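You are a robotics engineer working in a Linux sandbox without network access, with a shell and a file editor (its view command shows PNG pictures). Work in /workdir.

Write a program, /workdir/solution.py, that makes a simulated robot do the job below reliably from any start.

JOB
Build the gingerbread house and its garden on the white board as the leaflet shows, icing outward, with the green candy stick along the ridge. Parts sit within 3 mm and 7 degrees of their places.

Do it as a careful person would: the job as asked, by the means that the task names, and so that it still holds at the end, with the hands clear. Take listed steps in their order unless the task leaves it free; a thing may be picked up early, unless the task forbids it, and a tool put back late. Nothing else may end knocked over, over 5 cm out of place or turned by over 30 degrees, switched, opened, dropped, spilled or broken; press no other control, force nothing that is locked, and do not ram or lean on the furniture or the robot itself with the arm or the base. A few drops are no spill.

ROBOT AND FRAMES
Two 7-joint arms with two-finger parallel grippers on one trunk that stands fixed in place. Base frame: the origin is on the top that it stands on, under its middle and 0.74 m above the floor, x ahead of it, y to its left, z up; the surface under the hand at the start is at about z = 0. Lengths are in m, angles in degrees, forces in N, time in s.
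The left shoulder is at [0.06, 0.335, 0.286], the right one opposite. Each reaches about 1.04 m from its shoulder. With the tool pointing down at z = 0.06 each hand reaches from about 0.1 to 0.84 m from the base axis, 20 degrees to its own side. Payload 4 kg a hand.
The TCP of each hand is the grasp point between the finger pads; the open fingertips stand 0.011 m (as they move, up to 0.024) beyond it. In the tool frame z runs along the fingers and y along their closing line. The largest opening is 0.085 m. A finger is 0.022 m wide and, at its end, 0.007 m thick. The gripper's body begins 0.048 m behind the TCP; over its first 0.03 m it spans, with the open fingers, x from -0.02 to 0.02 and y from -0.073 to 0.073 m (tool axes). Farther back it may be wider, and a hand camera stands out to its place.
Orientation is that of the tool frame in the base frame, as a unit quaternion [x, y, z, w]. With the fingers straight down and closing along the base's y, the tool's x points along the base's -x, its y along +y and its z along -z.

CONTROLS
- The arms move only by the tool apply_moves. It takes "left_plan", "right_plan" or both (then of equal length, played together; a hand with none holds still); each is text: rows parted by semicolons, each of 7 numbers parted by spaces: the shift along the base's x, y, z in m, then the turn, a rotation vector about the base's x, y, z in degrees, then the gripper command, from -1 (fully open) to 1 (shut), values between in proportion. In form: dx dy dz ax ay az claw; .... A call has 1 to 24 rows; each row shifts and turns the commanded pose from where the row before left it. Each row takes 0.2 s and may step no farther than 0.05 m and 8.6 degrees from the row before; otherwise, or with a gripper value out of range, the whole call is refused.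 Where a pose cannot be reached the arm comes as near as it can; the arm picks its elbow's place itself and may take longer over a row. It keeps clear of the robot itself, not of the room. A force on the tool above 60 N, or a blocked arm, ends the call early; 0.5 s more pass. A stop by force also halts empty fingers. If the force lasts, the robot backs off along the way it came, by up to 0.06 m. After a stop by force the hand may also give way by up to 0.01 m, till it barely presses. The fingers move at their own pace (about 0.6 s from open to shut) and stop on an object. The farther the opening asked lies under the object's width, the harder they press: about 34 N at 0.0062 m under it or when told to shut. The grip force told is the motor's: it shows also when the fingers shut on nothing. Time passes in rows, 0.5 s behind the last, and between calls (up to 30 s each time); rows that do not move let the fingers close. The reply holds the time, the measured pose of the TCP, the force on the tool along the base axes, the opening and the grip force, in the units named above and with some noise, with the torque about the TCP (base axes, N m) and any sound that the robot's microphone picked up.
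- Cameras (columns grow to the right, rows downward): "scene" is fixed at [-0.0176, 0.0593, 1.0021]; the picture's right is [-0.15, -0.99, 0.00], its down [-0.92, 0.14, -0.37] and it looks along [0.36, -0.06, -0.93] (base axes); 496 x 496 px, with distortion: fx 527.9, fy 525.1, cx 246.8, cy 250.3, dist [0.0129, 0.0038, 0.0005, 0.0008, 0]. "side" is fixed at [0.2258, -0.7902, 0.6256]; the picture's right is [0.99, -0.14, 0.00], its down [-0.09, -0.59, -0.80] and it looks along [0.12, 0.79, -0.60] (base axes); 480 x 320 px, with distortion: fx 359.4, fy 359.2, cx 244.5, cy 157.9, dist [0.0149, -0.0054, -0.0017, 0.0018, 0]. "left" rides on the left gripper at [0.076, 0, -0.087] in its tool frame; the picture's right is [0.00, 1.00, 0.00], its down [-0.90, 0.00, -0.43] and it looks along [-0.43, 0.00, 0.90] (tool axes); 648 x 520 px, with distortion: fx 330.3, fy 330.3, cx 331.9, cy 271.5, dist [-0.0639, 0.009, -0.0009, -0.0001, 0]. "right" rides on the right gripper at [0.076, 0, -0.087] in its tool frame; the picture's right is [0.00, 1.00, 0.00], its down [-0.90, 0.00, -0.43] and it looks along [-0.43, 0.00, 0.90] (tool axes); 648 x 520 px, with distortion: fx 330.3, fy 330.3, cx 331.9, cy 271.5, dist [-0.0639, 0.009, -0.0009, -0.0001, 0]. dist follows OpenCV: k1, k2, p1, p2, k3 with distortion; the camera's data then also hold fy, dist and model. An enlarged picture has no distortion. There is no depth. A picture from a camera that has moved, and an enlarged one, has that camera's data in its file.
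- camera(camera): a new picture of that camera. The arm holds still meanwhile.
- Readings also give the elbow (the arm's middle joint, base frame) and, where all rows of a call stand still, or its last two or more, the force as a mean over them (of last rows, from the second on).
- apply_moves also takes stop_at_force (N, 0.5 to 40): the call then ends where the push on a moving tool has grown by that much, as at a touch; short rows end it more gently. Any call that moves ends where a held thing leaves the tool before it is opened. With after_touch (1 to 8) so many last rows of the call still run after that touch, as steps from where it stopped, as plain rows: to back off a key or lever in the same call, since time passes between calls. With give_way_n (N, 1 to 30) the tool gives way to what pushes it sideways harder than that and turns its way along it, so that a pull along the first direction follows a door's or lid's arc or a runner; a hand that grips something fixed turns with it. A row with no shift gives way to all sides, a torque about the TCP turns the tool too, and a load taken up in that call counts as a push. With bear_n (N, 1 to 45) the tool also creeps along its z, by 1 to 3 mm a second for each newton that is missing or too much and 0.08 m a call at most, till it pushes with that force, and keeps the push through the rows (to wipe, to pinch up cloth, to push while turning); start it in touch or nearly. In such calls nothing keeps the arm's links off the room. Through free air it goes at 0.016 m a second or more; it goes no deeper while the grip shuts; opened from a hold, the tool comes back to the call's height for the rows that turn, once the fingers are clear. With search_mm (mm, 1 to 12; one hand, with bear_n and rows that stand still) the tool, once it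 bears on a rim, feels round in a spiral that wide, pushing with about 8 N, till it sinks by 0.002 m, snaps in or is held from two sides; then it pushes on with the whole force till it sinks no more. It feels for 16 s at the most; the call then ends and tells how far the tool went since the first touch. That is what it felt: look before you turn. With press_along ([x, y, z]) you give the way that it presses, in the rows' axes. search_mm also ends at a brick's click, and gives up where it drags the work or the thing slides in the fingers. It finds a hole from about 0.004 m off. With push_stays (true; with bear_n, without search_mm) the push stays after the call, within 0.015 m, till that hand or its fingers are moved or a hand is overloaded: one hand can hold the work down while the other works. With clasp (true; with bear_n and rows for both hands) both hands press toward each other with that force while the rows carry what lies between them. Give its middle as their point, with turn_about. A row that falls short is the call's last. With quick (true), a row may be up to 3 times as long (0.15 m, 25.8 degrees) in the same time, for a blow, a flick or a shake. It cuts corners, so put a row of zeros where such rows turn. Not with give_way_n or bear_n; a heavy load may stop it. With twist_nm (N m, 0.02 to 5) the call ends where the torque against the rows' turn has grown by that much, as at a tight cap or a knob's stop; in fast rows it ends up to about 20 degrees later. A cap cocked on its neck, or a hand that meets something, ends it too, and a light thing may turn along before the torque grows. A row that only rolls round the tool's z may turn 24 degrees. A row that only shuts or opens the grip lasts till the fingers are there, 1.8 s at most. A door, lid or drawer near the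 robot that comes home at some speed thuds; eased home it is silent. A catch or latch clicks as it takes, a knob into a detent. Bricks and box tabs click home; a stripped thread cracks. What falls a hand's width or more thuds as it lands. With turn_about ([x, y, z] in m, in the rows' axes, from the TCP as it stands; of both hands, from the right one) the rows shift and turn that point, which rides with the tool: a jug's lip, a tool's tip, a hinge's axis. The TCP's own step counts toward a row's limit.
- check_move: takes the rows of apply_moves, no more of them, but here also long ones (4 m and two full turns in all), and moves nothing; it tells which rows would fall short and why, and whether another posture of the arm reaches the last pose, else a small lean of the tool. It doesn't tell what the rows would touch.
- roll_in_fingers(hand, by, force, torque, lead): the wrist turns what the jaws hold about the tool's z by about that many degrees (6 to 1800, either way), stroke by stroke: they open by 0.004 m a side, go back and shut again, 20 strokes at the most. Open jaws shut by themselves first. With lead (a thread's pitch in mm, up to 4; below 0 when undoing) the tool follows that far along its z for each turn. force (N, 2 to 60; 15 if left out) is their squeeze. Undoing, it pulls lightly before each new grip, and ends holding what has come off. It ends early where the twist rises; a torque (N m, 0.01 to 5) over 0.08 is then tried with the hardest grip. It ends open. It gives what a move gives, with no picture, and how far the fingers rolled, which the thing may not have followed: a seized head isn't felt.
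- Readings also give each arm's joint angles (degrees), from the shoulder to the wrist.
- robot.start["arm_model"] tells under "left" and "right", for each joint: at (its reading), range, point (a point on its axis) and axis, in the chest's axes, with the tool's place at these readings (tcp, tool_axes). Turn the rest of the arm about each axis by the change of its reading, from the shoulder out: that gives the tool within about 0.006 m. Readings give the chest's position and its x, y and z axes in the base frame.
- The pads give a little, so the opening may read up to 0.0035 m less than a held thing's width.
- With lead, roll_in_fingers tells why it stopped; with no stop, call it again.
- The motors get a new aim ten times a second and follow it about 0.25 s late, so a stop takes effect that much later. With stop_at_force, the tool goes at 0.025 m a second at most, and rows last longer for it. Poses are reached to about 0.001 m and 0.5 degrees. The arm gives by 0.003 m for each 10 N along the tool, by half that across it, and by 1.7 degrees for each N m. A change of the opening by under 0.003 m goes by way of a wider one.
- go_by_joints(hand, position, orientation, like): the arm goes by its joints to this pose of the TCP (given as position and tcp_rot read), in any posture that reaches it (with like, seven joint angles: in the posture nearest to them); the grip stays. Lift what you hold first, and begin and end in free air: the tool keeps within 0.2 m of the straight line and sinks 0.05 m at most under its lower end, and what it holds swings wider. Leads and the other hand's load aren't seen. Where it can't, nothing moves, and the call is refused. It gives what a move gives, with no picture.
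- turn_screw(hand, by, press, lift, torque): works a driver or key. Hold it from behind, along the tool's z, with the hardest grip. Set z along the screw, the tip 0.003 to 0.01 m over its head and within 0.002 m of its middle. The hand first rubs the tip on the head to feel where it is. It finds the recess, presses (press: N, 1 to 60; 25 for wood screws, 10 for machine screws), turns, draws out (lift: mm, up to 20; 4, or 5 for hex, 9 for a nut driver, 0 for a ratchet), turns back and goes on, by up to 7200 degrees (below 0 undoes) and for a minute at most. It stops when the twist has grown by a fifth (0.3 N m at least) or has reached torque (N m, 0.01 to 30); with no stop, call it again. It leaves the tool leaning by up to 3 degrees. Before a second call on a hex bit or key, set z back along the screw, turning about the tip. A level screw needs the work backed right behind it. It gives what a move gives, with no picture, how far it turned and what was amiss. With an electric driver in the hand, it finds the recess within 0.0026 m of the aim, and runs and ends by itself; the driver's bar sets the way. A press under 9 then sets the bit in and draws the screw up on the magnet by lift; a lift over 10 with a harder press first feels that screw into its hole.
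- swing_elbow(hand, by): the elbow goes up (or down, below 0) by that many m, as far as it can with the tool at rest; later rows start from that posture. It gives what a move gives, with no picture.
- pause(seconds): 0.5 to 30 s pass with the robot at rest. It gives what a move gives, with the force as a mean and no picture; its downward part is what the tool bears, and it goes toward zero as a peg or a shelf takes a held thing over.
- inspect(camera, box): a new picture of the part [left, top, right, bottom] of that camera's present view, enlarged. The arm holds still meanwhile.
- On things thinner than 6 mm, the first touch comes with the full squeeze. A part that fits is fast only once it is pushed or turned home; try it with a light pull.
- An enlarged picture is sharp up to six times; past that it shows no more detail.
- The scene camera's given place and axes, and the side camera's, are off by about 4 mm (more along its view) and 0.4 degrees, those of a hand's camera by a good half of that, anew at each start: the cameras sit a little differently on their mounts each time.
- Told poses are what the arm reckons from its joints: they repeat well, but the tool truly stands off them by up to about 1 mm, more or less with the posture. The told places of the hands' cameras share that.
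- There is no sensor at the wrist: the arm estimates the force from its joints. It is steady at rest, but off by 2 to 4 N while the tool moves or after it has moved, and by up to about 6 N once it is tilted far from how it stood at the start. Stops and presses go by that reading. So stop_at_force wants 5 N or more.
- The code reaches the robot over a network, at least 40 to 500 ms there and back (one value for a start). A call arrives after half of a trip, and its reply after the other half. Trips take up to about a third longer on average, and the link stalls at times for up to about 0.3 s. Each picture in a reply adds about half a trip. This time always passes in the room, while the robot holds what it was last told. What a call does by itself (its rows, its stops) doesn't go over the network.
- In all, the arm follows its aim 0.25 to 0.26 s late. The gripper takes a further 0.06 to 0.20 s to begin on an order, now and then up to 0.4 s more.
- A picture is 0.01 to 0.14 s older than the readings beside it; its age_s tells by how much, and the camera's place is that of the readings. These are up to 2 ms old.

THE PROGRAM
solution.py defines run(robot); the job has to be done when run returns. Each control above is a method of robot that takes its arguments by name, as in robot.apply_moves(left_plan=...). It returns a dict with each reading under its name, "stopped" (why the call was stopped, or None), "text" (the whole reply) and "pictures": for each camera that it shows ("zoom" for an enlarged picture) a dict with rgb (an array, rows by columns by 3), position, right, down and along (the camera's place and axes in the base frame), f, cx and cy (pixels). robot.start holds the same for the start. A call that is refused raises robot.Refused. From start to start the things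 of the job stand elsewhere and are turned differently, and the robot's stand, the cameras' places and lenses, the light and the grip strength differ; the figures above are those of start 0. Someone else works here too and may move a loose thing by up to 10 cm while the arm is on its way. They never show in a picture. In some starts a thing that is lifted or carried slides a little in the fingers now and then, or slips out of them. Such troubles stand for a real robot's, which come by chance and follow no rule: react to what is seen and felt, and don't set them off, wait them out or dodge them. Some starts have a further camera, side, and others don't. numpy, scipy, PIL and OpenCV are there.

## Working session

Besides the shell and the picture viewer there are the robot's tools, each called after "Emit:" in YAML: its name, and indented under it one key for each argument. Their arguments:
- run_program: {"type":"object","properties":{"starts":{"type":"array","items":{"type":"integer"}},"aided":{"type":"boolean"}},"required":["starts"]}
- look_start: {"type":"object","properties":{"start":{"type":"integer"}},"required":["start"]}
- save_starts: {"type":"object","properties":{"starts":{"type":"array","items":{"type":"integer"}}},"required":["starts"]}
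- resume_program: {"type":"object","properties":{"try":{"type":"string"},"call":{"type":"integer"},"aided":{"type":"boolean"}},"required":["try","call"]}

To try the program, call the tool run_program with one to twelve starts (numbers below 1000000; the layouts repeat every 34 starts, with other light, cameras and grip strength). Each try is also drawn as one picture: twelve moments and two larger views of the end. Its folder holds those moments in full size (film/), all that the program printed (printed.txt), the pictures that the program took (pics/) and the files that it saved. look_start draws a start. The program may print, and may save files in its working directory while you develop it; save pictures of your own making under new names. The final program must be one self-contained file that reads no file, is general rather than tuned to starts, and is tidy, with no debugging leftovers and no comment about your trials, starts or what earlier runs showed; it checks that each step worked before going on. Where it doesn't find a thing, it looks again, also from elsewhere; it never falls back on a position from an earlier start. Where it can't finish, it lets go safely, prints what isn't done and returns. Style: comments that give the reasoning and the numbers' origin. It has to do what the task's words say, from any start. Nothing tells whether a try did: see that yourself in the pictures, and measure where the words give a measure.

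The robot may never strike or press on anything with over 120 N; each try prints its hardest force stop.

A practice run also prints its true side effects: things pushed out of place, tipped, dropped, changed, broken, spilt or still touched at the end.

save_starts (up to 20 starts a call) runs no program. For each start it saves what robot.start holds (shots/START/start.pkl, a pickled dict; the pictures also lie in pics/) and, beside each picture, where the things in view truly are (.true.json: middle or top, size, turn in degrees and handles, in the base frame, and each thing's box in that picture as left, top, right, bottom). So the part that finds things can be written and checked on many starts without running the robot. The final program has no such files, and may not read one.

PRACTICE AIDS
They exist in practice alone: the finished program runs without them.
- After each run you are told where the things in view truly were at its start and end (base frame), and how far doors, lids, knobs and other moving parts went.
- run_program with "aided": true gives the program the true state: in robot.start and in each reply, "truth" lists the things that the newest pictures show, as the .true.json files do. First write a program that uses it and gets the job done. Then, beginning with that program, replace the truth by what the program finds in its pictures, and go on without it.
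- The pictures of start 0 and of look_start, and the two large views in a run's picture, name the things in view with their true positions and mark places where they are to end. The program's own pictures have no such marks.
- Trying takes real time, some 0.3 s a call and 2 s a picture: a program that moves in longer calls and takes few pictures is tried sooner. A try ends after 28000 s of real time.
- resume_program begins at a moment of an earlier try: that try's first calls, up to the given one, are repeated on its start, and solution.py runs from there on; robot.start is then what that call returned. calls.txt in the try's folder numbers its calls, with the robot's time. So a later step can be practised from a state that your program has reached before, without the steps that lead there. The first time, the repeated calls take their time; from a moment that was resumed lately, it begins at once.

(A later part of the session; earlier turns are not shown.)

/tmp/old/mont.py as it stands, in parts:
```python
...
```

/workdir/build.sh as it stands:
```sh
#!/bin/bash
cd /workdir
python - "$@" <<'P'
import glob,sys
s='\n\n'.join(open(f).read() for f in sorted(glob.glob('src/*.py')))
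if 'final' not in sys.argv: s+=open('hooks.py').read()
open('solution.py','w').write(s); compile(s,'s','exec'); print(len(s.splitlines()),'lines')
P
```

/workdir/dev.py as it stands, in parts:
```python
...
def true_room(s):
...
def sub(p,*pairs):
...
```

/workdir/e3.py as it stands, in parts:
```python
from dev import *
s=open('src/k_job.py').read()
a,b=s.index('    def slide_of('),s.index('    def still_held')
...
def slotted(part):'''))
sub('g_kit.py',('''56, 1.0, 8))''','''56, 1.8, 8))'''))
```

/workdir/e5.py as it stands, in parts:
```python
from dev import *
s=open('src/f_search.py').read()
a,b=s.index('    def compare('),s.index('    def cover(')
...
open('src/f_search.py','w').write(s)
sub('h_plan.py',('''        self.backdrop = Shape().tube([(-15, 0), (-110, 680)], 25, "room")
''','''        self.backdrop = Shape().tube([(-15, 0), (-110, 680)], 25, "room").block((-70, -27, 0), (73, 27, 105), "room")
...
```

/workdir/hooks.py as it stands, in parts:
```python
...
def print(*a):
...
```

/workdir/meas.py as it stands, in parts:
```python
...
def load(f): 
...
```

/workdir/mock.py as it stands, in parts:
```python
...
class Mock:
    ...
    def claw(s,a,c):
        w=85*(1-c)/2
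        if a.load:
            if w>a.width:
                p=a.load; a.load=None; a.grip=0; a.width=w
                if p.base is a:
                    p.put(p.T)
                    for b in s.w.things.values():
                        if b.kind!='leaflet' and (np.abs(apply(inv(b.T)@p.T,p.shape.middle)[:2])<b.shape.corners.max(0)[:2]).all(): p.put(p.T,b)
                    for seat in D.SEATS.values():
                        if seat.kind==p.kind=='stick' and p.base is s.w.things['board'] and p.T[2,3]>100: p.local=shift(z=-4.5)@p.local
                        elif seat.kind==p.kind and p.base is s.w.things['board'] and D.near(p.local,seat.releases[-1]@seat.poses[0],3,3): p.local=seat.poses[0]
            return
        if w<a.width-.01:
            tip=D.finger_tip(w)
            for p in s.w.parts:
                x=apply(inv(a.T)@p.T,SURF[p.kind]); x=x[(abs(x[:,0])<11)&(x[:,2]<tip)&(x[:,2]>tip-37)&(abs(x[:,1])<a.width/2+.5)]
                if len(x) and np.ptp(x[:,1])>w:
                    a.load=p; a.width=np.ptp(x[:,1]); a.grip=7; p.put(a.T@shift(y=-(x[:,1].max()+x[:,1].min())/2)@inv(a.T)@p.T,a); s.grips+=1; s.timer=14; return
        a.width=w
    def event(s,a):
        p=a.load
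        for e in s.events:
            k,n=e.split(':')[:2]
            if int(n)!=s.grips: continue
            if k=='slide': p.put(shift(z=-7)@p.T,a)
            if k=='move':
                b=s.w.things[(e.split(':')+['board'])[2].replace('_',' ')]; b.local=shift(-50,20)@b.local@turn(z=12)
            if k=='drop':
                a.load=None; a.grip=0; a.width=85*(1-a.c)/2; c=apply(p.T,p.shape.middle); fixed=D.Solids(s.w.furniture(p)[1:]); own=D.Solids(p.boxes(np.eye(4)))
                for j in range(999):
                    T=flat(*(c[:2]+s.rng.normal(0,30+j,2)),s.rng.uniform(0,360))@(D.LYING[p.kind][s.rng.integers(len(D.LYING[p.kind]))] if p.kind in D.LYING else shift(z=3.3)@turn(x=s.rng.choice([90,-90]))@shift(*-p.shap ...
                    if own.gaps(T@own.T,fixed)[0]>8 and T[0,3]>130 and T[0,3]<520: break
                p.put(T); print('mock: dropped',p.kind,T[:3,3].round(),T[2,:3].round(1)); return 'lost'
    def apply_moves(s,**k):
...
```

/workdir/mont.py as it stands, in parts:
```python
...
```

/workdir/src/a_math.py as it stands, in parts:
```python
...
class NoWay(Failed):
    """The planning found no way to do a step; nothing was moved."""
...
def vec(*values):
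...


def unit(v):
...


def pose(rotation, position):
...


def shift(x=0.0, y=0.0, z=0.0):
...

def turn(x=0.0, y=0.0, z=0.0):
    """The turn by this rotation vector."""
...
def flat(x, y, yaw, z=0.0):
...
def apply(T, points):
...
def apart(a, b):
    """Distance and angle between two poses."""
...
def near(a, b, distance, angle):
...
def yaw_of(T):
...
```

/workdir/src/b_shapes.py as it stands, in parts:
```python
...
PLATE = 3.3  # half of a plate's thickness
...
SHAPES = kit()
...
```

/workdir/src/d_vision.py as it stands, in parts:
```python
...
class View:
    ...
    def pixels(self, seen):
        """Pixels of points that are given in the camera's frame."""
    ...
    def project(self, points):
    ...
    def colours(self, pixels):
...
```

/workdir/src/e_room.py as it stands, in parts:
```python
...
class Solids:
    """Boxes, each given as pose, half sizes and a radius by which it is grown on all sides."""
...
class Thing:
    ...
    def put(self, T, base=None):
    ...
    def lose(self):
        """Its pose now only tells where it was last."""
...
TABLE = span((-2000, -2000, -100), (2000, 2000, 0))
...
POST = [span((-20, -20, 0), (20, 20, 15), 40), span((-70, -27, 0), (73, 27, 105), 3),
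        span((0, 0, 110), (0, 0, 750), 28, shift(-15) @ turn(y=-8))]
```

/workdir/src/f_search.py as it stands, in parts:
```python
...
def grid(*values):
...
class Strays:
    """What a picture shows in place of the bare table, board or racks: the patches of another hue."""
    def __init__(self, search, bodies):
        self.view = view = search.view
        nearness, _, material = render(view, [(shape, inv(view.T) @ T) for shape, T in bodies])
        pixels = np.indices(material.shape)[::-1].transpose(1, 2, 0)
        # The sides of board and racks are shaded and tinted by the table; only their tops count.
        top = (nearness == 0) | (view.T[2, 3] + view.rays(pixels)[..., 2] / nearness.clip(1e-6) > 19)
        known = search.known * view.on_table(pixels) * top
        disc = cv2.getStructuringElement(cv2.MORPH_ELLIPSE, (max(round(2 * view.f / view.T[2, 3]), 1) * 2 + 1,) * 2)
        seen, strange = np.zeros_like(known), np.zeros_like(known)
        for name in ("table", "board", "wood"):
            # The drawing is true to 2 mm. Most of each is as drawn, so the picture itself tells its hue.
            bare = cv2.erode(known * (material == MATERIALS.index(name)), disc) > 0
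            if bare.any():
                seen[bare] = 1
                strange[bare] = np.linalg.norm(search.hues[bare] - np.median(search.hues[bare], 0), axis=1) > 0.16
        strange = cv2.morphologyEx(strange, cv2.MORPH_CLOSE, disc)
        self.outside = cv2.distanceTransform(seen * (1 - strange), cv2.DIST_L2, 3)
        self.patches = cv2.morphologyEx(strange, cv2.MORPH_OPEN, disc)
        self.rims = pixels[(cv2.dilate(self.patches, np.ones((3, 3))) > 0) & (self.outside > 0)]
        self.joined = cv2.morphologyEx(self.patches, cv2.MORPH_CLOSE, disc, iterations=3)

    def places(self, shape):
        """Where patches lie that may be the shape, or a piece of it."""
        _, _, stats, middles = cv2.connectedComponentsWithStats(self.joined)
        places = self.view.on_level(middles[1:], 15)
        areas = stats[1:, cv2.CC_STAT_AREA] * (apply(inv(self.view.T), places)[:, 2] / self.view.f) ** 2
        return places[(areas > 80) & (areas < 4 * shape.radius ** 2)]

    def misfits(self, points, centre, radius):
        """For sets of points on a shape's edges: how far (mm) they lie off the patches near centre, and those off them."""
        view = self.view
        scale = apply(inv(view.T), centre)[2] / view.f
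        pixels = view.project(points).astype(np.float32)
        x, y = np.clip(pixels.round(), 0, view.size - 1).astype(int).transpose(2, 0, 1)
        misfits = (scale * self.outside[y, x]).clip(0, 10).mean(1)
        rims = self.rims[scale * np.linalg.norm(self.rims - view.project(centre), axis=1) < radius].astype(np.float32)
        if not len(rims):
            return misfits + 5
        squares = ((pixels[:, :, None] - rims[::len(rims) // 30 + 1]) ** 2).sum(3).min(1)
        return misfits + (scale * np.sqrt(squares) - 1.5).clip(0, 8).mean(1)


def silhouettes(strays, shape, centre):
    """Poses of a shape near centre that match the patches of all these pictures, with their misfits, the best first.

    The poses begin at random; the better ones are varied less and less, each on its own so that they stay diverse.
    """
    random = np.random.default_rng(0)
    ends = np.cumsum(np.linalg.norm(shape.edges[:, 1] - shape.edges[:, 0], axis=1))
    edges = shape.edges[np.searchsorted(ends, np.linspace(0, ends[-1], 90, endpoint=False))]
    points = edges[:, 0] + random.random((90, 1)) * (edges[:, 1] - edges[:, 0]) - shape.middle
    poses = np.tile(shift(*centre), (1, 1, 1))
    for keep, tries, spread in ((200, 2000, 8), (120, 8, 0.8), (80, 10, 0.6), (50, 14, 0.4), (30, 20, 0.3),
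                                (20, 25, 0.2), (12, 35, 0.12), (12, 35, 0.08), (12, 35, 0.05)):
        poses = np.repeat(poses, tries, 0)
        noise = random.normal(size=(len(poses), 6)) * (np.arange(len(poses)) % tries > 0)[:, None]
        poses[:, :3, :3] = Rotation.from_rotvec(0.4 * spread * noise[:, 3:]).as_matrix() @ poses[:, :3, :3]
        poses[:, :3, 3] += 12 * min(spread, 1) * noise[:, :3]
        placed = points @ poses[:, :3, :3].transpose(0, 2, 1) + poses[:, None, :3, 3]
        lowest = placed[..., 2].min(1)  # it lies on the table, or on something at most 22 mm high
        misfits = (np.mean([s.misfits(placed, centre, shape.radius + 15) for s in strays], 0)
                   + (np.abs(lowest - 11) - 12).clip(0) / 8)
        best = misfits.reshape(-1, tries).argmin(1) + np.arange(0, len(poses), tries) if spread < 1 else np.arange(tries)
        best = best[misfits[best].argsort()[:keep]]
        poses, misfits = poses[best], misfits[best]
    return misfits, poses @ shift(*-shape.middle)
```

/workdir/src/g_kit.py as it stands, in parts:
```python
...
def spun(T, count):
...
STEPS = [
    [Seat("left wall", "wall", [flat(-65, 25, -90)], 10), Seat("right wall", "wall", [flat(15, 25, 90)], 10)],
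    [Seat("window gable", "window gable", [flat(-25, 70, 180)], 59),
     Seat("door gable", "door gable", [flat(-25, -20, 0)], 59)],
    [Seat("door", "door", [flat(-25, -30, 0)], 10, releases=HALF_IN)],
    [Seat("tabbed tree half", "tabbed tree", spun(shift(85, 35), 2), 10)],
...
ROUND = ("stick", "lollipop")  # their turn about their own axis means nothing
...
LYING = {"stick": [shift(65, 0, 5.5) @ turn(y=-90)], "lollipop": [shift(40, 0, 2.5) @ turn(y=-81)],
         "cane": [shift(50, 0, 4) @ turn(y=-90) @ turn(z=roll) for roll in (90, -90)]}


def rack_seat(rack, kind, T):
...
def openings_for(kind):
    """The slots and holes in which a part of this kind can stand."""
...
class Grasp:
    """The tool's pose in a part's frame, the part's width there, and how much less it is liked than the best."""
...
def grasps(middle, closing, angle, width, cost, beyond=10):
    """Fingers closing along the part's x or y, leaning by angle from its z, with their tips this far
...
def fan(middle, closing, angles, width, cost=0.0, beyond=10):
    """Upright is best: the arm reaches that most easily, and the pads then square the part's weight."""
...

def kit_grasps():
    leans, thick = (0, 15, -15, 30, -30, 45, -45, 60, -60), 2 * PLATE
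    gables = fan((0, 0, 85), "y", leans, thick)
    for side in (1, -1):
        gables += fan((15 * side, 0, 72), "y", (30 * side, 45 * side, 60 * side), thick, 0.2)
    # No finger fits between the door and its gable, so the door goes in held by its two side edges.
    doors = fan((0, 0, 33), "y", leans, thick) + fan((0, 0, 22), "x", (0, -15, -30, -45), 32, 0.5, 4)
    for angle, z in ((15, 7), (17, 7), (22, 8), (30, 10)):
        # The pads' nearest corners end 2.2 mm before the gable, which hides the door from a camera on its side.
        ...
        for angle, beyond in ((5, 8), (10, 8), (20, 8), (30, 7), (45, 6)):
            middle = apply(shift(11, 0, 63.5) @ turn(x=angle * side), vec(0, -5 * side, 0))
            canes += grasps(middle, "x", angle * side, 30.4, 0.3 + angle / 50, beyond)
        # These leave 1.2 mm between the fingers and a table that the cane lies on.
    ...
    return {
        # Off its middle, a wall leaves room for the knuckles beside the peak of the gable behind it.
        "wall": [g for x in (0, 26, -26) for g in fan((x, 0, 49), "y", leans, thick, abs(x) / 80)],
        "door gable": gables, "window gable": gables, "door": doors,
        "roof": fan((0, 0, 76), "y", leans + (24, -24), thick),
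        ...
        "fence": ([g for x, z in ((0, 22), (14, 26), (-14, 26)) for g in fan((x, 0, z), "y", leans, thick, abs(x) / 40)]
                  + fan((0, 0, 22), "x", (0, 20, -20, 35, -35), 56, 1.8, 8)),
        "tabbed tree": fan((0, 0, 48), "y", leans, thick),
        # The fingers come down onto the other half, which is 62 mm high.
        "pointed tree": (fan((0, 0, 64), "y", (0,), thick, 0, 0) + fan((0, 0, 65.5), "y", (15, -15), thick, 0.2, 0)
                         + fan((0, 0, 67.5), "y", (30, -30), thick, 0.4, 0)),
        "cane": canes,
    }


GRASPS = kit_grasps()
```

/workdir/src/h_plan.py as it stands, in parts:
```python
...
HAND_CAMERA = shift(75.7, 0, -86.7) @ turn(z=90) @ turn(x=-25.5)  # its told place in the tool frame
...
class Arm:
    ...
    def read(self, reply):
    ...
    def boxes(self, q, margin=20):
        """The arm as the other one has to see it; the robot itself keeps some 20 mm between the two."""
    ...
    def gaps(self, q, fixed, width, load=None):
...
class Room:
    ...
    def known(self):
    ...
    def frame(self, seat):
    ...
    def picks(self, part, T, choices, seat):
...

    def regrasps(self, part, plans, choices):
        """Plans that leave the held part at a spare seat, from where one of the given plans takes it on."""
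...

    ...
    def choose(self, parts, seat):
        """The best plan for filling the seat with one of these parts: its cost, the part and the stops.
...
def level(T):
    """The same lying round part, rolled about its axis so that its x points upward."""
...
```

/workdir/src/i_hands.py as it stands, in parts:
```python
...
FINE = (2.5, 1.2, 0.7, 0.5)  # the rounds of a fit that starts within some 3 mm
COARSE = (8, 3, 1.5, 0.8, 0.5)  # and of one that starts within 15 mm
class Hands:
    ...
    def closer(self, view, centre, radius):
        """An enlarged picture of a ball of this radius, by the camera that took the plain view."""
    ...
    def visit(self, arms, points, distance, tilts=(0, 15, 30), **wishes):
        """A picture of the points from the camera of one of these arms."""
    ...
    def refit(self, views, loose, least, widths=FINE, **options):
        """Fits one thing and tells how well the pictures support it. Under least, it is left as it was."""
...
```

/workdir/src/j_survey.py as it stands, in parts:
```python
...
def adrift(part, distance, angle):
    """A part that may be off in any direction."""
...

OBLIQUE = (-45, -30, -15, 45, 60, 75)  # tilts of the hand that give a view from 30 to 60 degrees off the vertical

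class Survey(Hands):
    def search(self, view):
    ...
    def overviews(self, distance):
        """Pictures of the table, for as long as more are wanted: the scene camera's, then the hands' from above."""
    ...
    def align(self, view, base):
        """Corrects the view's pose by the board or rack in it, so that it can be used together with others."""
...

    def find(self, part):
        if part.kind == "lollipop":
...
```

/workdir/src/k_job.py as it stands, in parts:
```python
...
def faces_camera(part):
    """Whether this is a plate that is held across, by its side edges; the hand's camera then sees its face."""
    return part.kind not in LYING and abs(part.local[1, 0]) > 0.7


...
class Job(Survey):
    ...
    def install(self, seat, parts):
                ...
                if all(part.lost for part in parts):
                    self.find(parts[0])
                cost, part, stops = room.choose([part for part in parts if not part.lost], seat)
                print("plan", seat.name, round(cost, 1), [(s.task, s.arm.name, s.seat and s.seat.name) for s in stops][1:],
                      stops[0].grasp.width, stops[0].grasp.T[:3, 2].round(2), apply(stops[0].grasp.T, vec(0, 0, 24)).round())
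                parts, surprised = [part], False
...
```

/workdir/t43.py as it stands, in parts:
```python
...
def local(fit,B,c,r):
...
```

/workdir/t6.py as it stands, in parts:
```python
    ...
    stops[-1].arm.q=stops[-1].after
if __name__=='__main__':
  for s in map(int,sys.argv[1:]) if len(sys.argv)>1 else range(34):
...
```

View /workdir/m.png

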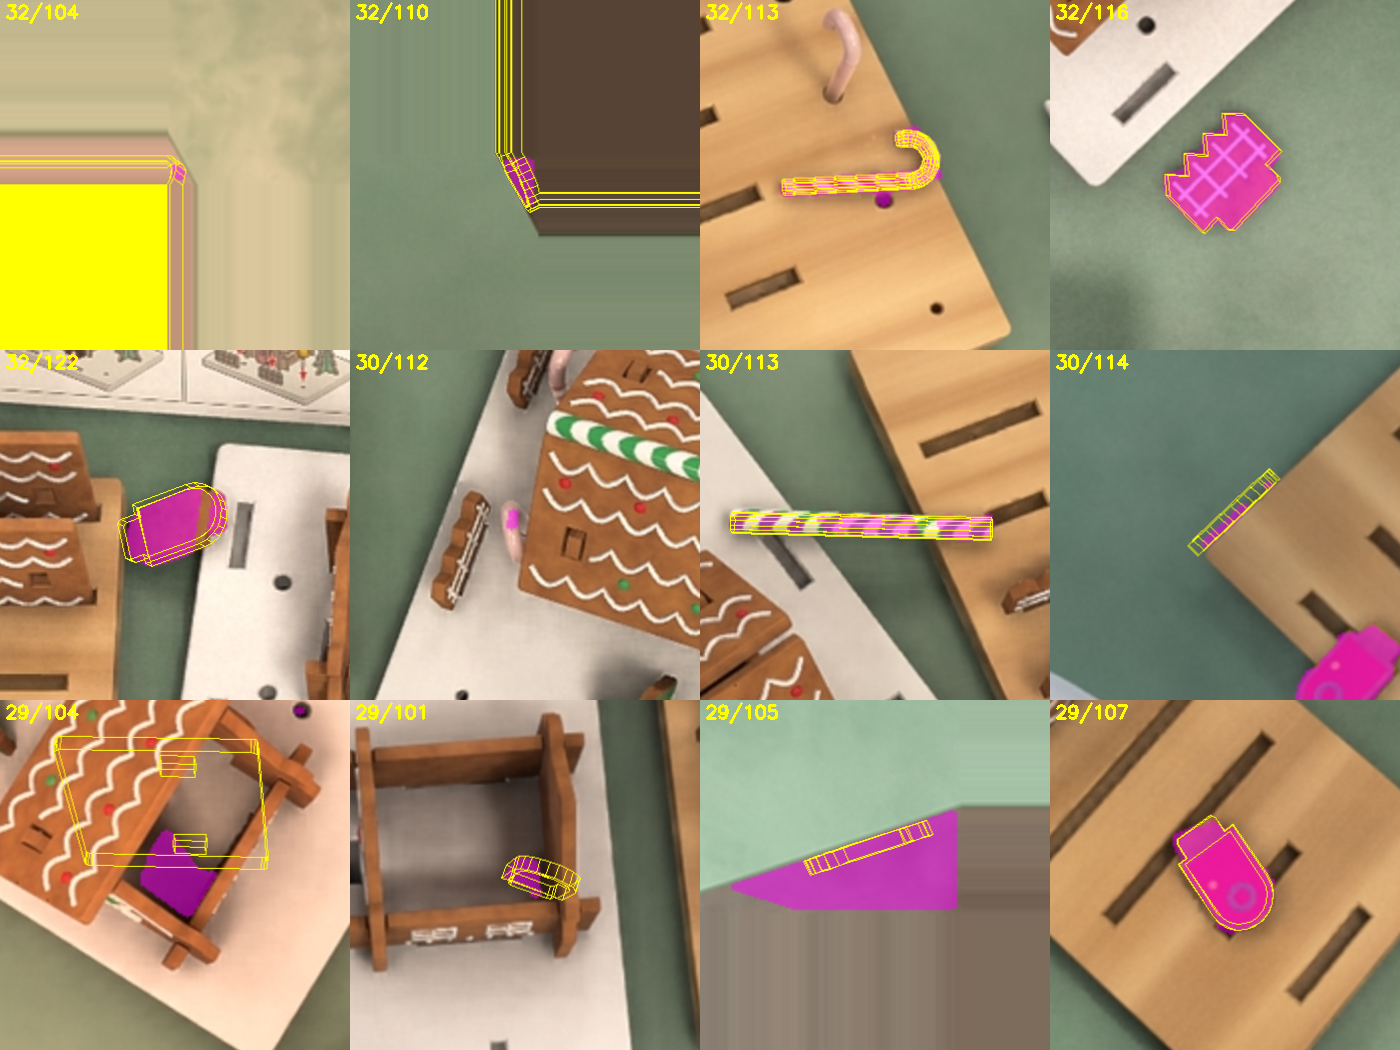

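```bash
cd /workdir; export OMP_NUM_THREADS=1; cat > e6.py <<'EOF'
from dev import *
sub('f_search.py',('''        self.outside = cv2.distanceTransform(seen * (1 - strange), cv2.DIST_L2, 3)
        self.patches = cv2.morphologyEx(strange, cv2.MORPH_OPEN, disc)
        self.rims = pixels[(cv2.dilate(self.patches, np.ones((3, 3))) > 0) & (self.outside > 0)]
        self.joined = cv2.morphologyEx(self.patches, cv2.MORPH_CLOSE, disc, iterations=3)
''','''        self.outside = cv2.distanceTransform(1 - strange, cv2.DIST_L2, 3)
        self.most = np.where(seen, 10, 2.5)  # where the picture tells nothing, a point counts as a near miss
        patches = cv2.morphologyEx(strange, cv2.MORPH_OPEN, disc)
        self.rims = pixels[cv2.dilate(patches, np.ones((3, 3))) * seen > strange]
        self.patches = cv2.morphologyEx(patches, cv2.MORPH_CLOSE, disc, iterations=3)
'''),('WithStats(self.joined)','WithStats(self.patches)'),
('''misfits = (scale * self.outside[y, x]).clip(0, 10).mean(1)''','''misfits = np.minimum(scale * self.outside[y, x], self.most[y, x]).mean(1)'''),
('''np.sqrt(squares) - 1.5).clip(0, 8)''','''np.sqrt(squares) - radius / 25).clip(0, 8)'''),
('''    poses = np.tile(shift(*centre), (1, 1, 1))
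''','''    poses = shift(*centre)[None]
'''))
s=open('src/j_survey.py').read()
a=s.index('    def find(self')
s=s[:a]+'''    def strays(self, view):
        room = self.room
        bodies = [(thing.shape, thing.T) for thing in room.known()] + [(room.backdrop, np.eye(4))]
        if view.arm:
            bodies += [(shape(view.width), view.tool) for shape in (finger_pads, finger_bodies)]
        return Strays(self.search(view), bodies)

    def make_out(self, part, centre, guesses=()):
        """Measures a lost part near centre from two sides, and tells whether it is there."""
        room, last, views = self.room, part.T, []
        base = min((t for t in room.things.values() if t.kind != "leaflet"), key=lambda t: np.linalg.norm(t.T[:3, 3] - centre))
        for _ in range(2):
            sight = unit(centre - views[0].T[:3, 3]) if views else None
            views.append(self.align(self.visit(room.arms, centre + grid((-15, 15), (-15, 15), (5,)), 170 + part.shape.radius,
                                               OBLIQUE + (0, 15, 30), liking=lambda way: -way[:, 2] ** 3 if sight is None
                                               else ((1 - way @ sight) * 4).clip(0, 1) * (-1.3 * way[:, 2]).clip(0, 1)), base))
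        openings = [seat for seats in STEPS for seat in seats if seat.kind == part.kind] + openings_for(part.kind)
        places = [(seat, T) for seat in openings for T in seat.poses[:1 if part.kind in ROUND else None]
                  if np.linalg.norm(apply(room.frame(seat) @ T, part.shape.middle) - centre) < 45]
        poses = list(guesses) + [room.frame(seat) @ T for seat, T in places]
        for T in silhouettes([self.strays(view) for view in views], part.shape, centre)[1]:
            if not any(near(T @ shift(*part.shape.middle), other @ shift(*part.shape.middle), 3, 8) for other in poses):
                poses += spun(T, 2) if part.kind == "door" else [T]

        tries, part.lost = [], False
        for T in poses:
            part.put(T)
            self.refit(views, adrift(part, 3, 6), 0, COARSE)
            tries.append((self.refit(views, adrift(part, 1, 2), 0), part.T))
        support, T = max(tries, key=lambda item: item[0])
        print(" made out", part.kind, np.round([s for s, _ in tries], 2), T[:3, 3].round(), T[2, :3].round(2))
        if support < 0.75:
            part.put(last)
            part.lose()
            return False
        return True
'''
open('src/j_survey.py','w').write(s)
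EOF
python e6.py; python t74.py
```

```text
32 104 door [ 245. -128.  137.] 4.3s [(0.3, [190.0, -44.0]), (1.3, [369.0, -290.0]), (1.6, [-80.0, -200.0]), (1.9, [260.0, -15.0]), (2.2, [261.0, 26.0]), (2.8, [252.0, -291.0])]
32 110 door [ 278. -313.   21.] 1.4s [(0.7, [246.0, -327.0]), (0.8, [432.0, -652.0])]
32 113 cane [ 264. -324.   67.] 0.9s [(1.1, [270.0, -409.0])]
32 116 fence [197.   5.  20.] 0.8s [(0.5, [155.0, -39.0])]
32 122 door [499. 114.  53.] 0.8s [(0.6, [502.0, 146.0])]
30 112 cane [343. 196.  41.] 0.1s []
30 113 stick [ 305. -309.   94.] 0.8s [(0.5, [349.0, -263.0])]
30 114 door [235. 294. 302.] 1.7s [(0.5, [169.0, 330.0]), (0.8, [228.0, 416.0])]
29 104 roof [333. 135. 298.] 1.6s [(1.0, [399.0, 202.0]), (2.4, [267.0, -9.0])]
29 101 door [316.  25.  18.] 0.7s [(1.4, [300.0, -62.0])]
29 105 door [ 165. -111.   31.] 0.9s [(1.1, [-96.0, -208.0])]
29 107 door [284. 144.  58.] 0.9s [(0.5, [235.0, 161.0])]
```

```bash
cd /workdir; export OMP_NUM_THREADS=1; grep -l "offer" runs/0*/out.txt; cat > e7.py <<'EOF'
from dev import *
s=open('src/j_survey.py').read()
a=s.index('    def make_out(self')
s=s[:a]+'''    def two_views(self, centre, distance, base):
        """Pictures of a spot from above and from some 45 degrees off that."""
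        points, tilts = centre + grid((-15, 15), (-15, 15), (5,)), OBLIQUE + (0, 15, 30)
        first = self.visit(self.room.arms, points, distance, tilts, liking=lambda sight: -sight[:, 2] ** 3)
        way = unit(centre - first.T[:3, 3])
        second = self.visit(self.room.arms, points, distance, tilts,
                            liking=lambda sight: (4 - 4 * sight @ way).clip(0, 1) * (-1.4 * sight[:, 2]).clip(0, 1))
        return [self.align(view, base) for view in (first, second)]

    def face_up(self, part, view):
        """A large plate has the same outline from both sides; the icing tells which one is seen."""
        middle = part.shape.middle
        points = apply(part.T, middle + grid(np.linspace(-0.5, 0.5, 25), [0], np.linspace(-0.4, 0.4, 25)) * 2 * middle[2])
        logs = np.log(view.colours(view.project(points)[None])[0] + 8)
        brown = logs[:, 0] - logs[:, 2]
        iced = (brown < 0.6 * np.percentile(brown, 70)).mean() > 0.03
        if iced != (apply(inv(part.T), view.T[:3, 3])[1] < 0):
            part.local = part.local @ turn(z=180)

    def make_out(self, part, centre):
        """Measures a lost part near centre, and tells whether it is there."""
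        room, last, middle = self.room, part.T, shift(*part.shape.middle)
        base = min((t for t in room.things.values() if t.kind != "leaflet"), key=lambda t: np.linalg.norm(t.T[:3, 3] - centre))
        views = self.two_views(centre, 170 + part.shape.radius, base)

        # It may stand in an opening, where hardly any bare ground shows behind it; else its silhouette tells its pose.
        places = room.openings_near(part, centre)
        poses = [room.frame(seat) @ T for seat, T in places]
        for T in silhouettes([self.strays(view) for view in views], part.shape, centre)[1]:
            if not any(near(T @ middle, other @ middle, 3, 8) for other in poses):
                poses += spun(T, 2 if part.kind == "door" else 1)
        tries, part.lost = [], False
        for k, T in enumerate(poses):
            part.put(T)
            self.fit(views, [adrift(part, 3, 6)], COARSE[:3])
            fit = self.fit(views, [adrift(part, 1, 2)], FINE[1:])
            share, length = fit.of[part]
            tries.append((share * min(length / (3 * part.shape.radius), 1) + 0.03 * (k < len(places)), part.T))
        support, T = max(tries, key=lambda item: item[0])
        print(" made out", part.kind, np.round([s for s, _ in tries], 2), T[:3, 3].round(), T[2, :3].round(2))
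        if support < 0.75:
            part.put(last)
            part.lose()
            return False

        over = (np.abs(apply(inv(base.T) @ T, part.shape.middle)[:2]) < base.shape.corners.max(0)[:2] + 20).all()
        part.put(settled(part, T, (0, base.T[2, 3])), base if over else None)
        for seat, place in places:
            error = apply(inv(room.frame(seat)), T[:3, 3]) - place[:3, 3]
            if (np.linalg.norm(np.cross(error, seat.way)) < 3 and -3 < -error @ seat.way < seat.depth
                    and T[:3, 2] @ (room.frame(seat) @ place)[:3, 2] > 0.98 and not part.seat):
                part.put(T, room.things[seat.base])
                part.seat = seat
        if part.kind in ("wall", "door gable", "window gable", "roof"):
            self.face_up(part, max(views, key=lambda view: abs(unit(apply(inv(part.T @ middle), view.T[:3, 3]))[1])))
        return True

    def find(self, part):
        """Looks for a lost part: around its last place, in the openings there, and then all over the table."""
        last, tried = apply(part.T, part.shape.middle), []
        nearby = self.closer(self.scene, last * (1, 1, 0), 250)
        for view in itertools.chain([nearby], self.overviews(450)):
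            strays = self.strays(view)
            places = sorted(strays.places(part.shape), key=lambda place: np.linalg.norm(place - last))[:6]
            rated = [(silhouettes([strays], part.shape, place)[0][0] + np.linalg.norm(place - last) / 500, place) for place in places]
            if view is nearby and self.room.openings_near(part, last):
                rated.append((1.2, last))
            print(" strays", [(round(m, 1), p.round()) for m, p in rated])
            for misfit, place in sorted(rated, key=lambda item: item[0])[:3]:
                if misfit < 3 and all(np.linalg.norm(place - other) > 25 for other in tried):
                    tried.append(place)
                    try:
                        if self.make_out(part, place):
                            return
                    except NoWay as trouble:
                        print(f"looking for the {part.kind}: {trouble}")
        raise NoWay("it can't be found")
'''
s=s.replace('''OBLIQUE = (''','''def settled(part, T, heights):
    """The pose in which the part lies flat at one of these heights, if that is what T was measured as; else T."""
    T, middle = level(T) if part.kind in ROUND and abs(T[2, 2]) < 0.7 else T, shift(*part.shape.middle)
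    for lying, height in itertools.product(LYING.get(part.kind, FLAT), heights):
        ground = T @ inv(lying)
        rest = flat(*ground[:2, 3], yaw_of(ground), height) @ lying
        if near(rest @ middle, T @ middle, 3, 6):
            return rest
    return T


OBLIQUE = (''')
open('src/j_survey.py','w').write(s)
sub('g_kit.py',('''for roll in (90, -90)]}
''','''for roll in (90, -90)]}
FLAT = [shift(z=PLATE) @ turn(x=angle) for angle in (90, -90)]  # and a plate
'''),('''def kit_grasps():''','''def fallen(z, width):
    """Grasps across a plate that lies flat, at this height of it; the fingers end 1 or 2.2 mm over the ground."""
    found = []
    for angle, side, gap in itertools.product((45, 60, 90), (1, -1), (1, 2.2)):
        c, s = np.cos(np.radians(angle)), np.sin(np.radians(angle))
        found += grasps((0, 0, z - 14 * c), "x", angle * side, width, 1.5 + gap, (PLATE - gap - 8.5 * c) / s)
    return found


def kit_grasps():'''),
('''        "wall": [g for x in (0, 26, -26) for g in fan((x, 0, 49), "y", leans, thick, abs(x) / 80)],
        "door gable": gables, "window gable": gables, "door": doors,''','''        # One that has fallen is spanned from its tab to its top, and then passed to the other hand.
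        "wall": ([g for x in (0, 26, -26) for g in fan((x, 0, 49), "y", leans, thick, abs(x) / 80)]
                 + [Grasp(shift(-10 * side, 0, 24.5) @ turn(y=90) @ g.T, 69, g.cost) for side in (1, -1) for g in fallen(0, 69)[-8:]]),
        "door gable": gables, "window gable": gables, "door": doors + fallen(18, 32),'''),
('''56, 1.8, 8)),''','''56, 1.8, 8) + fallen(13, 56)),'''),
('''fan((0, 0, 48), "y", leans, thick),''','''fan((0, 0, 48), "y", leans, thick) + fallen(25, 49.4),'''),
('''(30, -30), thick, 0.4, 0)),''','''(30, -30), thick, 0.4, 0) + fallen(25, 49.4)),'''))
sub('h_plan.py',('''    def regrasps(self''','''    def openings_near(self, part, centre):
        """The seats, with their poses, in which the part would stand near this point."""
        seats = [seat for seats in STEPS for seat in seats if seat.kind == part.kind] + openings_for(part.kind)
        return [(seat, T) for seat in seats for T in seat.poses[:1 if part.kind in ROUND and seat.depth > 10 else None]
                if np.linalg.norm(apply(self.frame(seat) @ T, part.shape.middle) - centre) < 40]

    def regrasps(self'''))
sub('k_job.py',('''    """Whether this is a plate that is held across, by its side edges; the hand's camera then sees its face."""
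    return part.kind not in LYING and abs(part.local[1, 0]) > 0.7
''','''    """Whether this is a plate that is held across, by its side edges, so that the hand's camera sees its face."""
    sight = unit(apply(part.local, part.shape.middle) - HAND_CAMERA[:3, 3])
    return part.kind not in LYING and abs(part.local[1, 0]) > 0.7 and abs(sight @ part.local[:3, 1]) > 0.3
'''),('''                    self.find(parts[0])
''','''                    self.find(parts[0])
                    if parts[0].seat is seat and self.confirm(parts[0]):
                        return True
'''))
EOF
python e7.py; python - <<'EOF'
from dev import *
for k in ('door','fence','tabbed tree'):
    o=[]
    for g in GRASPS[k]:
        if g.width>20:
            l=inv(g.T); s=unit(apply(l,SHAPES[k].middle)-HAND_CAMERA[:3,3]); o.append('%d:%.2f'%(np.degrees(np.arctan2(g.T[1,2],-g.T[2,2])),abs(s@l[:3,1])))
    print(k,' '.join(o))
print({k:len(v) for k,v in GRASPS.items()})
EOF
```

```text
runs/029_start100/out.txt
runs/032_start126/out.txt
door 0:0.57 0:0.57 -14:0.34 -14:0.76 -29:0.09 -29:0.90 -44:0.16 -44:0.98 15:0.82 15:0.32 17:0.84 17:0.28 22:0.88 22:0.19 30:0.93 30:0.04 45:0.99 45:0.22 45:0.99 45:0.23 -44:0.22 -44:0.99 -44:0.23 -44:0.99 60:0.99 60:0.46 60:0.99 60:0.46 -59:0.46 -59:0.99 -59:0.47 -59:0.99 90:0.82 90:0.82 90:0.82 90:0.82 -89:0.82 -89:0.82 -89:0.82 -89:0.82
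fence 0:0.57 0:0.57 20:0.81 20:0.28 -19:0.28 -19:0.81 35:0.93 35:0.04 -34:0.04 -34:0.93 45:0.99 45:0.20 45:0.99 45:0.21 -44:0.20 -44:0.99 -44:0.21 -44:0.99 60:0.99 60:0.44 60:0.99 60:0.45 -59:0.44 -59:0.99 -59:0.45 -59:0.99 90:0.81 90:0.81 90:0.82 90:0.81 -89:0.81 -89:0.81 -89:0.81 -89:0.82
tabbed tree 45:0.99 45:0.21 45:0.99 45:0.22 -44:0.21 -44:0.99 -44:0.22 -44:0.99 60:0.99 60:0.45 60:0.99 60:0.46 -59:0.45 -59:0.99 -59:0.46 -59:0.99 90:0.81 90:0.82 90:0.81 90:0.82 -89:0.82 -89:0.81 -89:0.82 -89:0.81
{'wall': 70, 'door gable': 30, 'window gable': 30, 'door': 58, 'roof': 22, 'stick': 10, 'lollipop': 62, 'fence': 88, 'tabbed tree': 42, 'pointed tree': 34, 'cane': 54}
```

```bash
cd /workdir; export OMP_NUM_THREADS=1; cat > e8.py <<'EOF'
from dev import *
sub('k_job.py',('[:3, 1]) > 0.3','[:3, 1]) > 0.25'),('''                    if parts[0].seat is seat and self.confirm(parts[0]):
                        return True
''','''                    parts[0].done = parts[0].seat is seat and any(near(parts[0].local, T, 2.4, 6) for T in seat.poses)
                    if parts[0].done:
                        return True
'''))
s=open('src/j_survey.py').read()
a,b=s.index('        for seat, place in places:\n            error'),s.index('    def find(self')
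s=s[:a]+'''        if part.kind in ("wall", "door gable", "window gable", "roof"):
            self.face_up(part, max(views, key=lambda view: abs(unit(apply(inv(T @ middle), view.T[:3, 3]))[1])))
        for seat, place in sorted(places, key=lambda item: apart(room.frame(item[0]) @ item[1], part.T)[1] // 20):
            local = inv(room.frame(seat)) @ part.T
            error = (local - place)[:3, 3]
            if (np.linalg.norm(np.cross(error, seat.way)) < 3 and -3 < -error @ seat.way < seat.depth
                    and local[:3, 2] @ place[:3, 2] > 0.98):
                part.local = place if part.kind not in LYING and near(local, place, 2, 5) else local
                part.base, part.seat = room.things[seat.base], seat
                break
        return True

'''+s[b:]
open('src/j_survey.py','w').write(s)
s=open('mock.py').read()
a,b=s.index("                for j in range(999):"),s.index("                p.put(T); print")
s=s[:a]+'''                mode=(e.split(':')+['table'])[2]; slabs=[t for t in s.w.things.values() if t.kind!='leaflet']; others=D.Solids([b for t in s.w.known() if t is not p and t not in slabs for b in t.boxes()]+D.POST)
                for j in range(9999):
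                    T=flat(*(c[:2]+s.rng.normal(0,30+j/20,2)),s.rng.uniform(0,360))@(D.LYING[p.kind][s.rng.integers(len(D.LYING[p.kind]))] if p.kind in D.LYING else shift(z=3.3)@turn(x=s.rng.choice([90,-90]))@shift(*-p.shape.middle))
                    m=apply(T,p.shape.middle)
                    if mode=='table' and own.gaps(T@own.T,fixed)[0]>8 and T[0,3]>130 and T[0,3]<520: break
                    if mode!='table':
                        b=next((b for b in slabs if (np.abs(apply(inv(b.T),m)[:2])<b.shape.corners.max(0)[:2]+(-5 if mode=='top' else 15)).all()),None)
                        if not b: continue
                        T=shift(z=b.T[2,3])@T
                        if mode=='lean':
                            T=shift(*m[:2],m[2]+b.T[2,3]*.55)@turn(*s.rng.normal(0,20,2))@shift(*-m[:2],-m[2]-b.T[2,3])@T
                            if not 0<own.gaps(T@own.T,fixed)[0]<1.5 or not 0<apply(T,p.shape.corners)[:,2].min()<1.5: continue
                        if own.gaps(T@own.T,others)[0]>8: break
'''+s[b:]
s=s.replace("                        if b.kind!='leaflet' and (np.abs(apply(inv(b.T)@p.T","                        if b.kind!='leaflet' and (np.abs(apply(inv(b.T)@p.T")
open('mock.py','w').write(s)
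EOF
python e8.py; ./build.sh; cat > mk.sh <<'EOF'
#!/bin/bash
# mk.sh start ONLY events...
s=$1; o=$2; shift 2
echo "== $s $o $*: $(ONLY="$o" timeout 560 python mock.py $s "$@" 2>&1 | grep -v '^$' | tail -8 | cut -c1-170 | tr '\n' '|')"
grep "made out\|strays\|plan \|measured" runs/999_start$s/out.txt | cut -c1-210 | tail -${TAIL:-7}
EOF
chmod +x mk.sh; (./mk.sh 1 "fence" drop:1; ./mk.sh 2 cane drop:1:top) > a.txt & (./mk.sh 3 door drop:2:top;  ./mk.sh 4 stick drop:1:lean) > b.txt; wait; cat a.txt b.txt
```

```text
2548 lines
== 1 fence drop:1: mock: dropped fence [ 334. -171.    3.] [0. 1. 0.]|41 !! left fence: it slipped out of the fingers|132 the house and its garden are built|mock 1 clock 225 bad []|
  55   103 f27  made out fence [1. 1. 1. 1. 1.] [ 334. -171.    3.] [0.01 1.   0.01]
  55   103 f27 plan left fence 6.1 [('offer', 'left', None), ('take', 'right', None), ('leave', 'right', 'left fence')] 56 [ 0. -1. -0.] [ 0. -7. 13.]
  71   133 f32  measured [-0.1 -0.1  0.1  0.1  0.   0. ]
  71   133 f32 plan left fence 1.6 [('offer', 'left', None), ('take', 'right', None), ('leave', 'right', 'left fence')] 56.01678276062936 [ 0. -1.  0.] [ 0. -6. 13.]
  88   157 f37  measured [-0.1  0.  -0.9 -0.1  0.  -0.1]
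  88   157 f37 plan left fence 0.2 [('leave', 'right', 'left fence')] 6.689374466374969 [-0.  0. -1.] [ 0.  0. 12.]
  99   170 f43 plan right fence 1.0 [('leave', 'left', 'right fence')] 6.6 [ 0.  0. -1.] [ 0.  0. 13.]
== 2 cane drop:1:top: mock: dropped cane [ 373. -238.   26.] [0. 1. 0.]|44 !! left cane: it slipped out of the fingers|57 !! left cane: no arm can take it to its place|60 not done: left cane, right cane, lollipop|mock 2 clock 122 bad [('left cane', np.float64(286.7)), ('right cane', np.float64(354.5)), ('lollipop', np.float64(513.1))]|
  32    68 f11 plan left cane 0.8 [('leave', 'left', 'left cane')] 8 [ 0.  0. -1.] [10.  0. 61.]
  50   103 f14  strays [((0.9), array([ 337., -270.,   15.]))]
  57   114 f40  made out cane [0.39 0.27 0.36 0.26 0.35 1.   1.   1.   1.   1.   1.   0.97] [ 373. -238.   27.] [0. 1. 0.]
== 3 door drop:2:top: mock: dropped door gable [411. 358.  25.] [ 0. -1.  0.]|60 !! door gable: it slipped out of the fingers|75 !! door gable: no arm can take it to its place|79 not done: door gable, door|mock 3 clock 146 bad [('door gable', np.float64(210.6)), ('door', np.float64(283.0))]|
  30    65 f11 plan window gable 0.6 [('leave', 'left', 'window gable')] 6.6 [ 0.  0. -1.] [ 0.  0. 76.]
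  49    93 f19 plan door gable 0.7 [('leave', 'left', 'door gable')] 6.6 [ 0.  0. -1.] [ 0.  0. 76.]
  67   116 f23  strays [((1.1), array([369., 346.,  15.]))]
  75   133 f35  made out door gable [0.98 0.98 0.98 0.98 0.98] [411. 357.  26.] [-0.  1. -0.]
== 4 stick drop:1:lean: mock: dropped stick [ 924. -383.    6.] [1. 0. 0.]|40 !! candy stick: it slipped out of the fingers|74 !! candy stick: it can't be found|77 not done: candy stick|mock 4 clock 141 bad [('candy stick', np.float64(548.8))]|
  46    84 f14  strays []
  50    92 f14  strays []
  56   105 f14  strays [((3.8), array([262.,  64.,  15.])), ((3.9), array([315.,  71.,  15.])), ((3.6), array([365.,  77.,  15.]))]
  61   114 f14  strays [((2.9), array([325.,  62.,  15.]))]
  67   123 f40  made out stick [0.13 0.14 0.09 0.12 0.17 0.11 0.13 0.14 0.12 0.14 0.1  0.14] [354.  50.  52.] [-0.41 -0.82 -0.39]
  71   130 f40  strays []
  74   132 f40  strays []
```

```bash
cd /workdir; export OMP_NUM_THREADS=1; cat > drops.py <<'EOF'
from dev import *
def settle(room,p,c,rng):
    fixed=Solids([TABLE]+POST+[(T,h,0) for t in room.known() if t is not p for T,h,_ in t.boxes()]); own=Solids(p.boxes(np.eye(4))); com=p.shape.middle if p.kind!='lollipop' else vec(0,0,62)
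    R=Rotation.random(random_state=rng.integers(1e9)).as_matrix(); T=pose(R,(c[0],c[1],260))@shift(*-com)
    zs=np.arange(260,0,-2.); P=np.array([shift(z=z-260)@T for z in zs]); g=own.gaps(P[:,None]@own.T,fixed,3.); k=np.argmax(g<0); T=P[max(k-1,0)]
    for it in range(420):
        s=3*0.992**it; n=rng.normal(size=(60,6))*s*(1,1,.7,2,2,2); m=apply(T,com)
        P=np.tile(np.eye(4),(60,1,1)); P[:,:3,:3]=Rotation.from_rotvec(n[:,3:],degrees=True).as_matrix()@T[:3,:3]; P[:,:3,3]=m+n[:,:3]-P[:,:3,:3]@com
        ok=own.gaps(P[:,None]@own.T,fixed,3.)>=0; e=np.where(ok,n[:,2]+0.25*np.linalg.norm(n[:,:2],axis=1),9)
        if e.min()<0: T=P[e.argmin()]
    return T
def state(s,seatname):
    room=true_room(s); board=room.things['board']
    for g in STEPS:
        for seat in g:
            ps=[p for p in room.parts if p.kind==seat.kind and not p.done]
            if not ps: return None,None,None
            p=ps[0]
            if seat.name==seatname: return room,p,seat
            p.local=seat.poses[0]; p.base=board; p.seat=seat; p.done=True
def dropped(s,seatname,rng):
    room,p,seat=state(s,seatname)
    if not room: return None,None,None
    a,b=apply(p.T,p.shape.middle),apply(room.frame(seat)@seat.poses[0],p.shape.middle)
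    T=settle(room,p,a+(b-a)*rng.uniform(.05,.9)+rng.normal(0,25,3),rng)
    p.put(settled(p,T,(0,20,22)) if False else T); p.seat=None
    return room,p,seat
if __name__=='__main__':
    out=[]
    for name in sys.argv[2:]:
        for s in range(20):
            rng=np.random.default_rng(s+len(name)*100); room,p,seat=dropped(s,name,rng)
            if room: out.append((s,name,p.T))
    pickle.dump(out,open(sys.argv[1],'wb'))
EOF
time (python drops.py d1.pkl "left cane" "candy stick" lollipop "left wall" "left roof" & python drops.py d2.pkl door "left fence" "tabbed tree half" "pointed tree half" "door gable"; wait)
cat > t75.py <<'EOF'
from drops import *
from t6 import desc
D=pickle.load(open('d1.pkl','rb'))+pickle.load(open('d2.pkl','rb'))
for want in sys.argv[1:]:
    line=want+':'; ok=n=0; t=time.time()
    for s,name,T in D:
        if name!=want: continue
        room,p,seat=state(s,name); p.put(settled(p,T,(0,20,22))); p.seat=None; m=apply(p.T,p.shape.middle); n+=1
        tilt=np.degrees(np.arcsin(abs(p.T[2,2]))) if p.kind in LYING else np.degrees(np.arccos(min(abs(p.T[2,1]),1)))
        try:
            c,part,stops=room.choose([p],seat); ok+=1; line+=f' {s}:{c:.0f}'+'/'*(len(stops)>2)+'h'*any(x.task=='offer' for x in stops)
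        except Failed: line+=f' [{s} z{m[2]:.0f} t{tilt:.0f} {len(room.picks(p,p.T,GRASPS[p.kind],None))}]'
    print(line,f'=> {ok}/{n} {time.time()-t:.0f}s',flush=True)
EOF
timeout 500 python t75.py "left cane" "candy stick" lollipop "left wall" "left roof" > a.txt 2>&1 & timeout 500 python t75.py door "left fence" "tabbed tree half" "pointed tree half" "door gable" > b.txt 2>&1; wait; cat a.txt b.txt
```

```text
left cane: [0 z24 t0 0] [1 z4 t0 6] [2 z24 t0 0] [3 z24 t0 0] [4 z24 t0 0] [5 z24 t0 0] [6 z24 t0 0] [7 z28 t21 0] 8:14/ 9:10/ [10 z15 t0 0] [11 z24 t0 0] [12 z24 t0 0] 13:5/ 14:7/ 15:5/ [16 z24 t0 0] [17 z24 t0 0] [18 z24 t0 0] 19:5/ => 6/20 66s
candy stick: [0 z26 t0 0] [1 z26 t0 0] [2 z26 t0 0] [3 z26 t0 0] [4 z26 t0 0] 5:2 6:5/ [7 z26 t0 0] 8:3 9:3 10:2 11:4 [12 z26 t0 0] [13 z26 t0 0] [14 z26 t0 0] 15:3 16:3 17:3 18:4 [19 z26 t0 0] => 10/20 5s
lollipop: 0:3 1:7/ [2 z32 t0 0] 3:3 4:6 5:8/ [6 z20 t12 0] 7:5 8:8/ 9:5 10:4 11:8/ 12:4 13:4 14:3 15:5 16:4 17:3 18:7/ 19:3 => 18/20 79s
left wall: [0 z21 t16 0] 1:7/h [2 z17 t24 0] [3 z23 t35 0] [4 z16 t22 0] 5:7/h 6:7/h [7 z23 t0 0] [8 z15 t20 0] [9 z16 t22 0] [10 z23 t0 0] 11:6/h 12:7/h [13 z15 t19 0] 14:8/h [15 z23 t0 0] [16 z56 t72 0] [17 z17 t25 0] [18 z23 t0 0] 19:7/h => 7/20 18s
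left roof: [0 z23 t0 0] [1 z23 t0 0] [2 z66 t38 0] [3 z23 t0 0] 4:7/ [5 z42 t36 0] [6 z22 t14 0] [7 z23 t0 0] [8 z15 t11 0] [9 z15 t12 0] [10 z23 t0 0] [11 z19 t11 0] [12 z106 t48 0] [13 z15 t15 0] [14 z23 t0 0] [15 z23 t0 0] [16 z23 t0 0] [17 z67 t39 0] [18 z23 t0 0] [19 z26 t27 0] => 1/20 2s
door: 0:12/ [1 z23 t0 12] [2 z23 t0 0] [3 z3 t0 0] [4 z3 t0 0] [5 z23 t0 0] [6 z3 t0 0] [7 z3 t0 0] 8:8 [9 z28 t85 0] [10 z3 t0 0] [11 z23 t0 8] [12 z3 t0 0] [13 z23 t0 0] [14 z3 t0 16] 15:6 [16 z38 t76 0] [17 z23 t0 0] [18 z38 t90 0] 19:6/ => 4/20 29s
left fence: [0 z14 t24 0] 1:9/h [2 z20 t37 0] [3 z23 t0 0] [4 z23 t0 0] [5 z23 t0 0] [6 z22 t90 0] 7:8/h 8:9/h [9 z15 t25 0] 10:9/h [11 z23 t0 0] 12:9/h 13:3 14:9/h 15:9/h [16 z23 t0 0] [17 z3 t0 0] [18 z15 t25 0] [19 z23 t0 0] => 8/20 54s
tabbed tree half: 0:5/h 1:7/h 2:7/h [3 z13 t23 0] 4:7/h 5:6/h [6 z13 t22 0] [7 z16 t20 0] [8 z13 t21 0] 9:7/h [10 z3 t0 0] [11 z18 t23 0] [12 z23 t0 0] 13:8/h [14 z3 t0 0] 15:6/h 16:7/h 17:6/h [18 z23 t0 0] [19 z14 t24 0] => 10/20 39s
pointed tree half: [0 z23 t0 0] 1:8/h [2 z42 t29 0] [3 z23 t0 0] [4 z13 t27 0] 5:7/h [6 z23 t0 0] [7 z13 t26 0] [8 z11 t20 0] [9 z23 t0 0] [10 z23 t0 0] [11 z23 t0 0] 12:7/h [13 z3 t0 0] 14:2 [15 z3 t0 0] [16 z23 t55 0] 17:6/h [18 z30 t78 0] [19 z14 t31 0] => 5/20 9s
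door gable: [0 z23 t0 0] [1 z23 t0 0] [2 z16 t14 0] [3 z25 t8 0] [4 z23 t0 0] [5 z23 t0 0] [6 z23 t0 0] [7 z23 t0 0] [8 z23 t0 0] [9 z23 t0 0] [10 z23 t0 0] [11 z16 t16 0] [12 z23 t0 0] [13 z23 t0 0] [14 z23 t0 0] [15 z23 t0 0] [16 z19 t20 0] [17 z20 t19 0] [18 z23 t0 0] [19 z23 t15 0] => 0/20 1s
real	0m43.476s
user	1m14.917s
sys	0m0.453s
```

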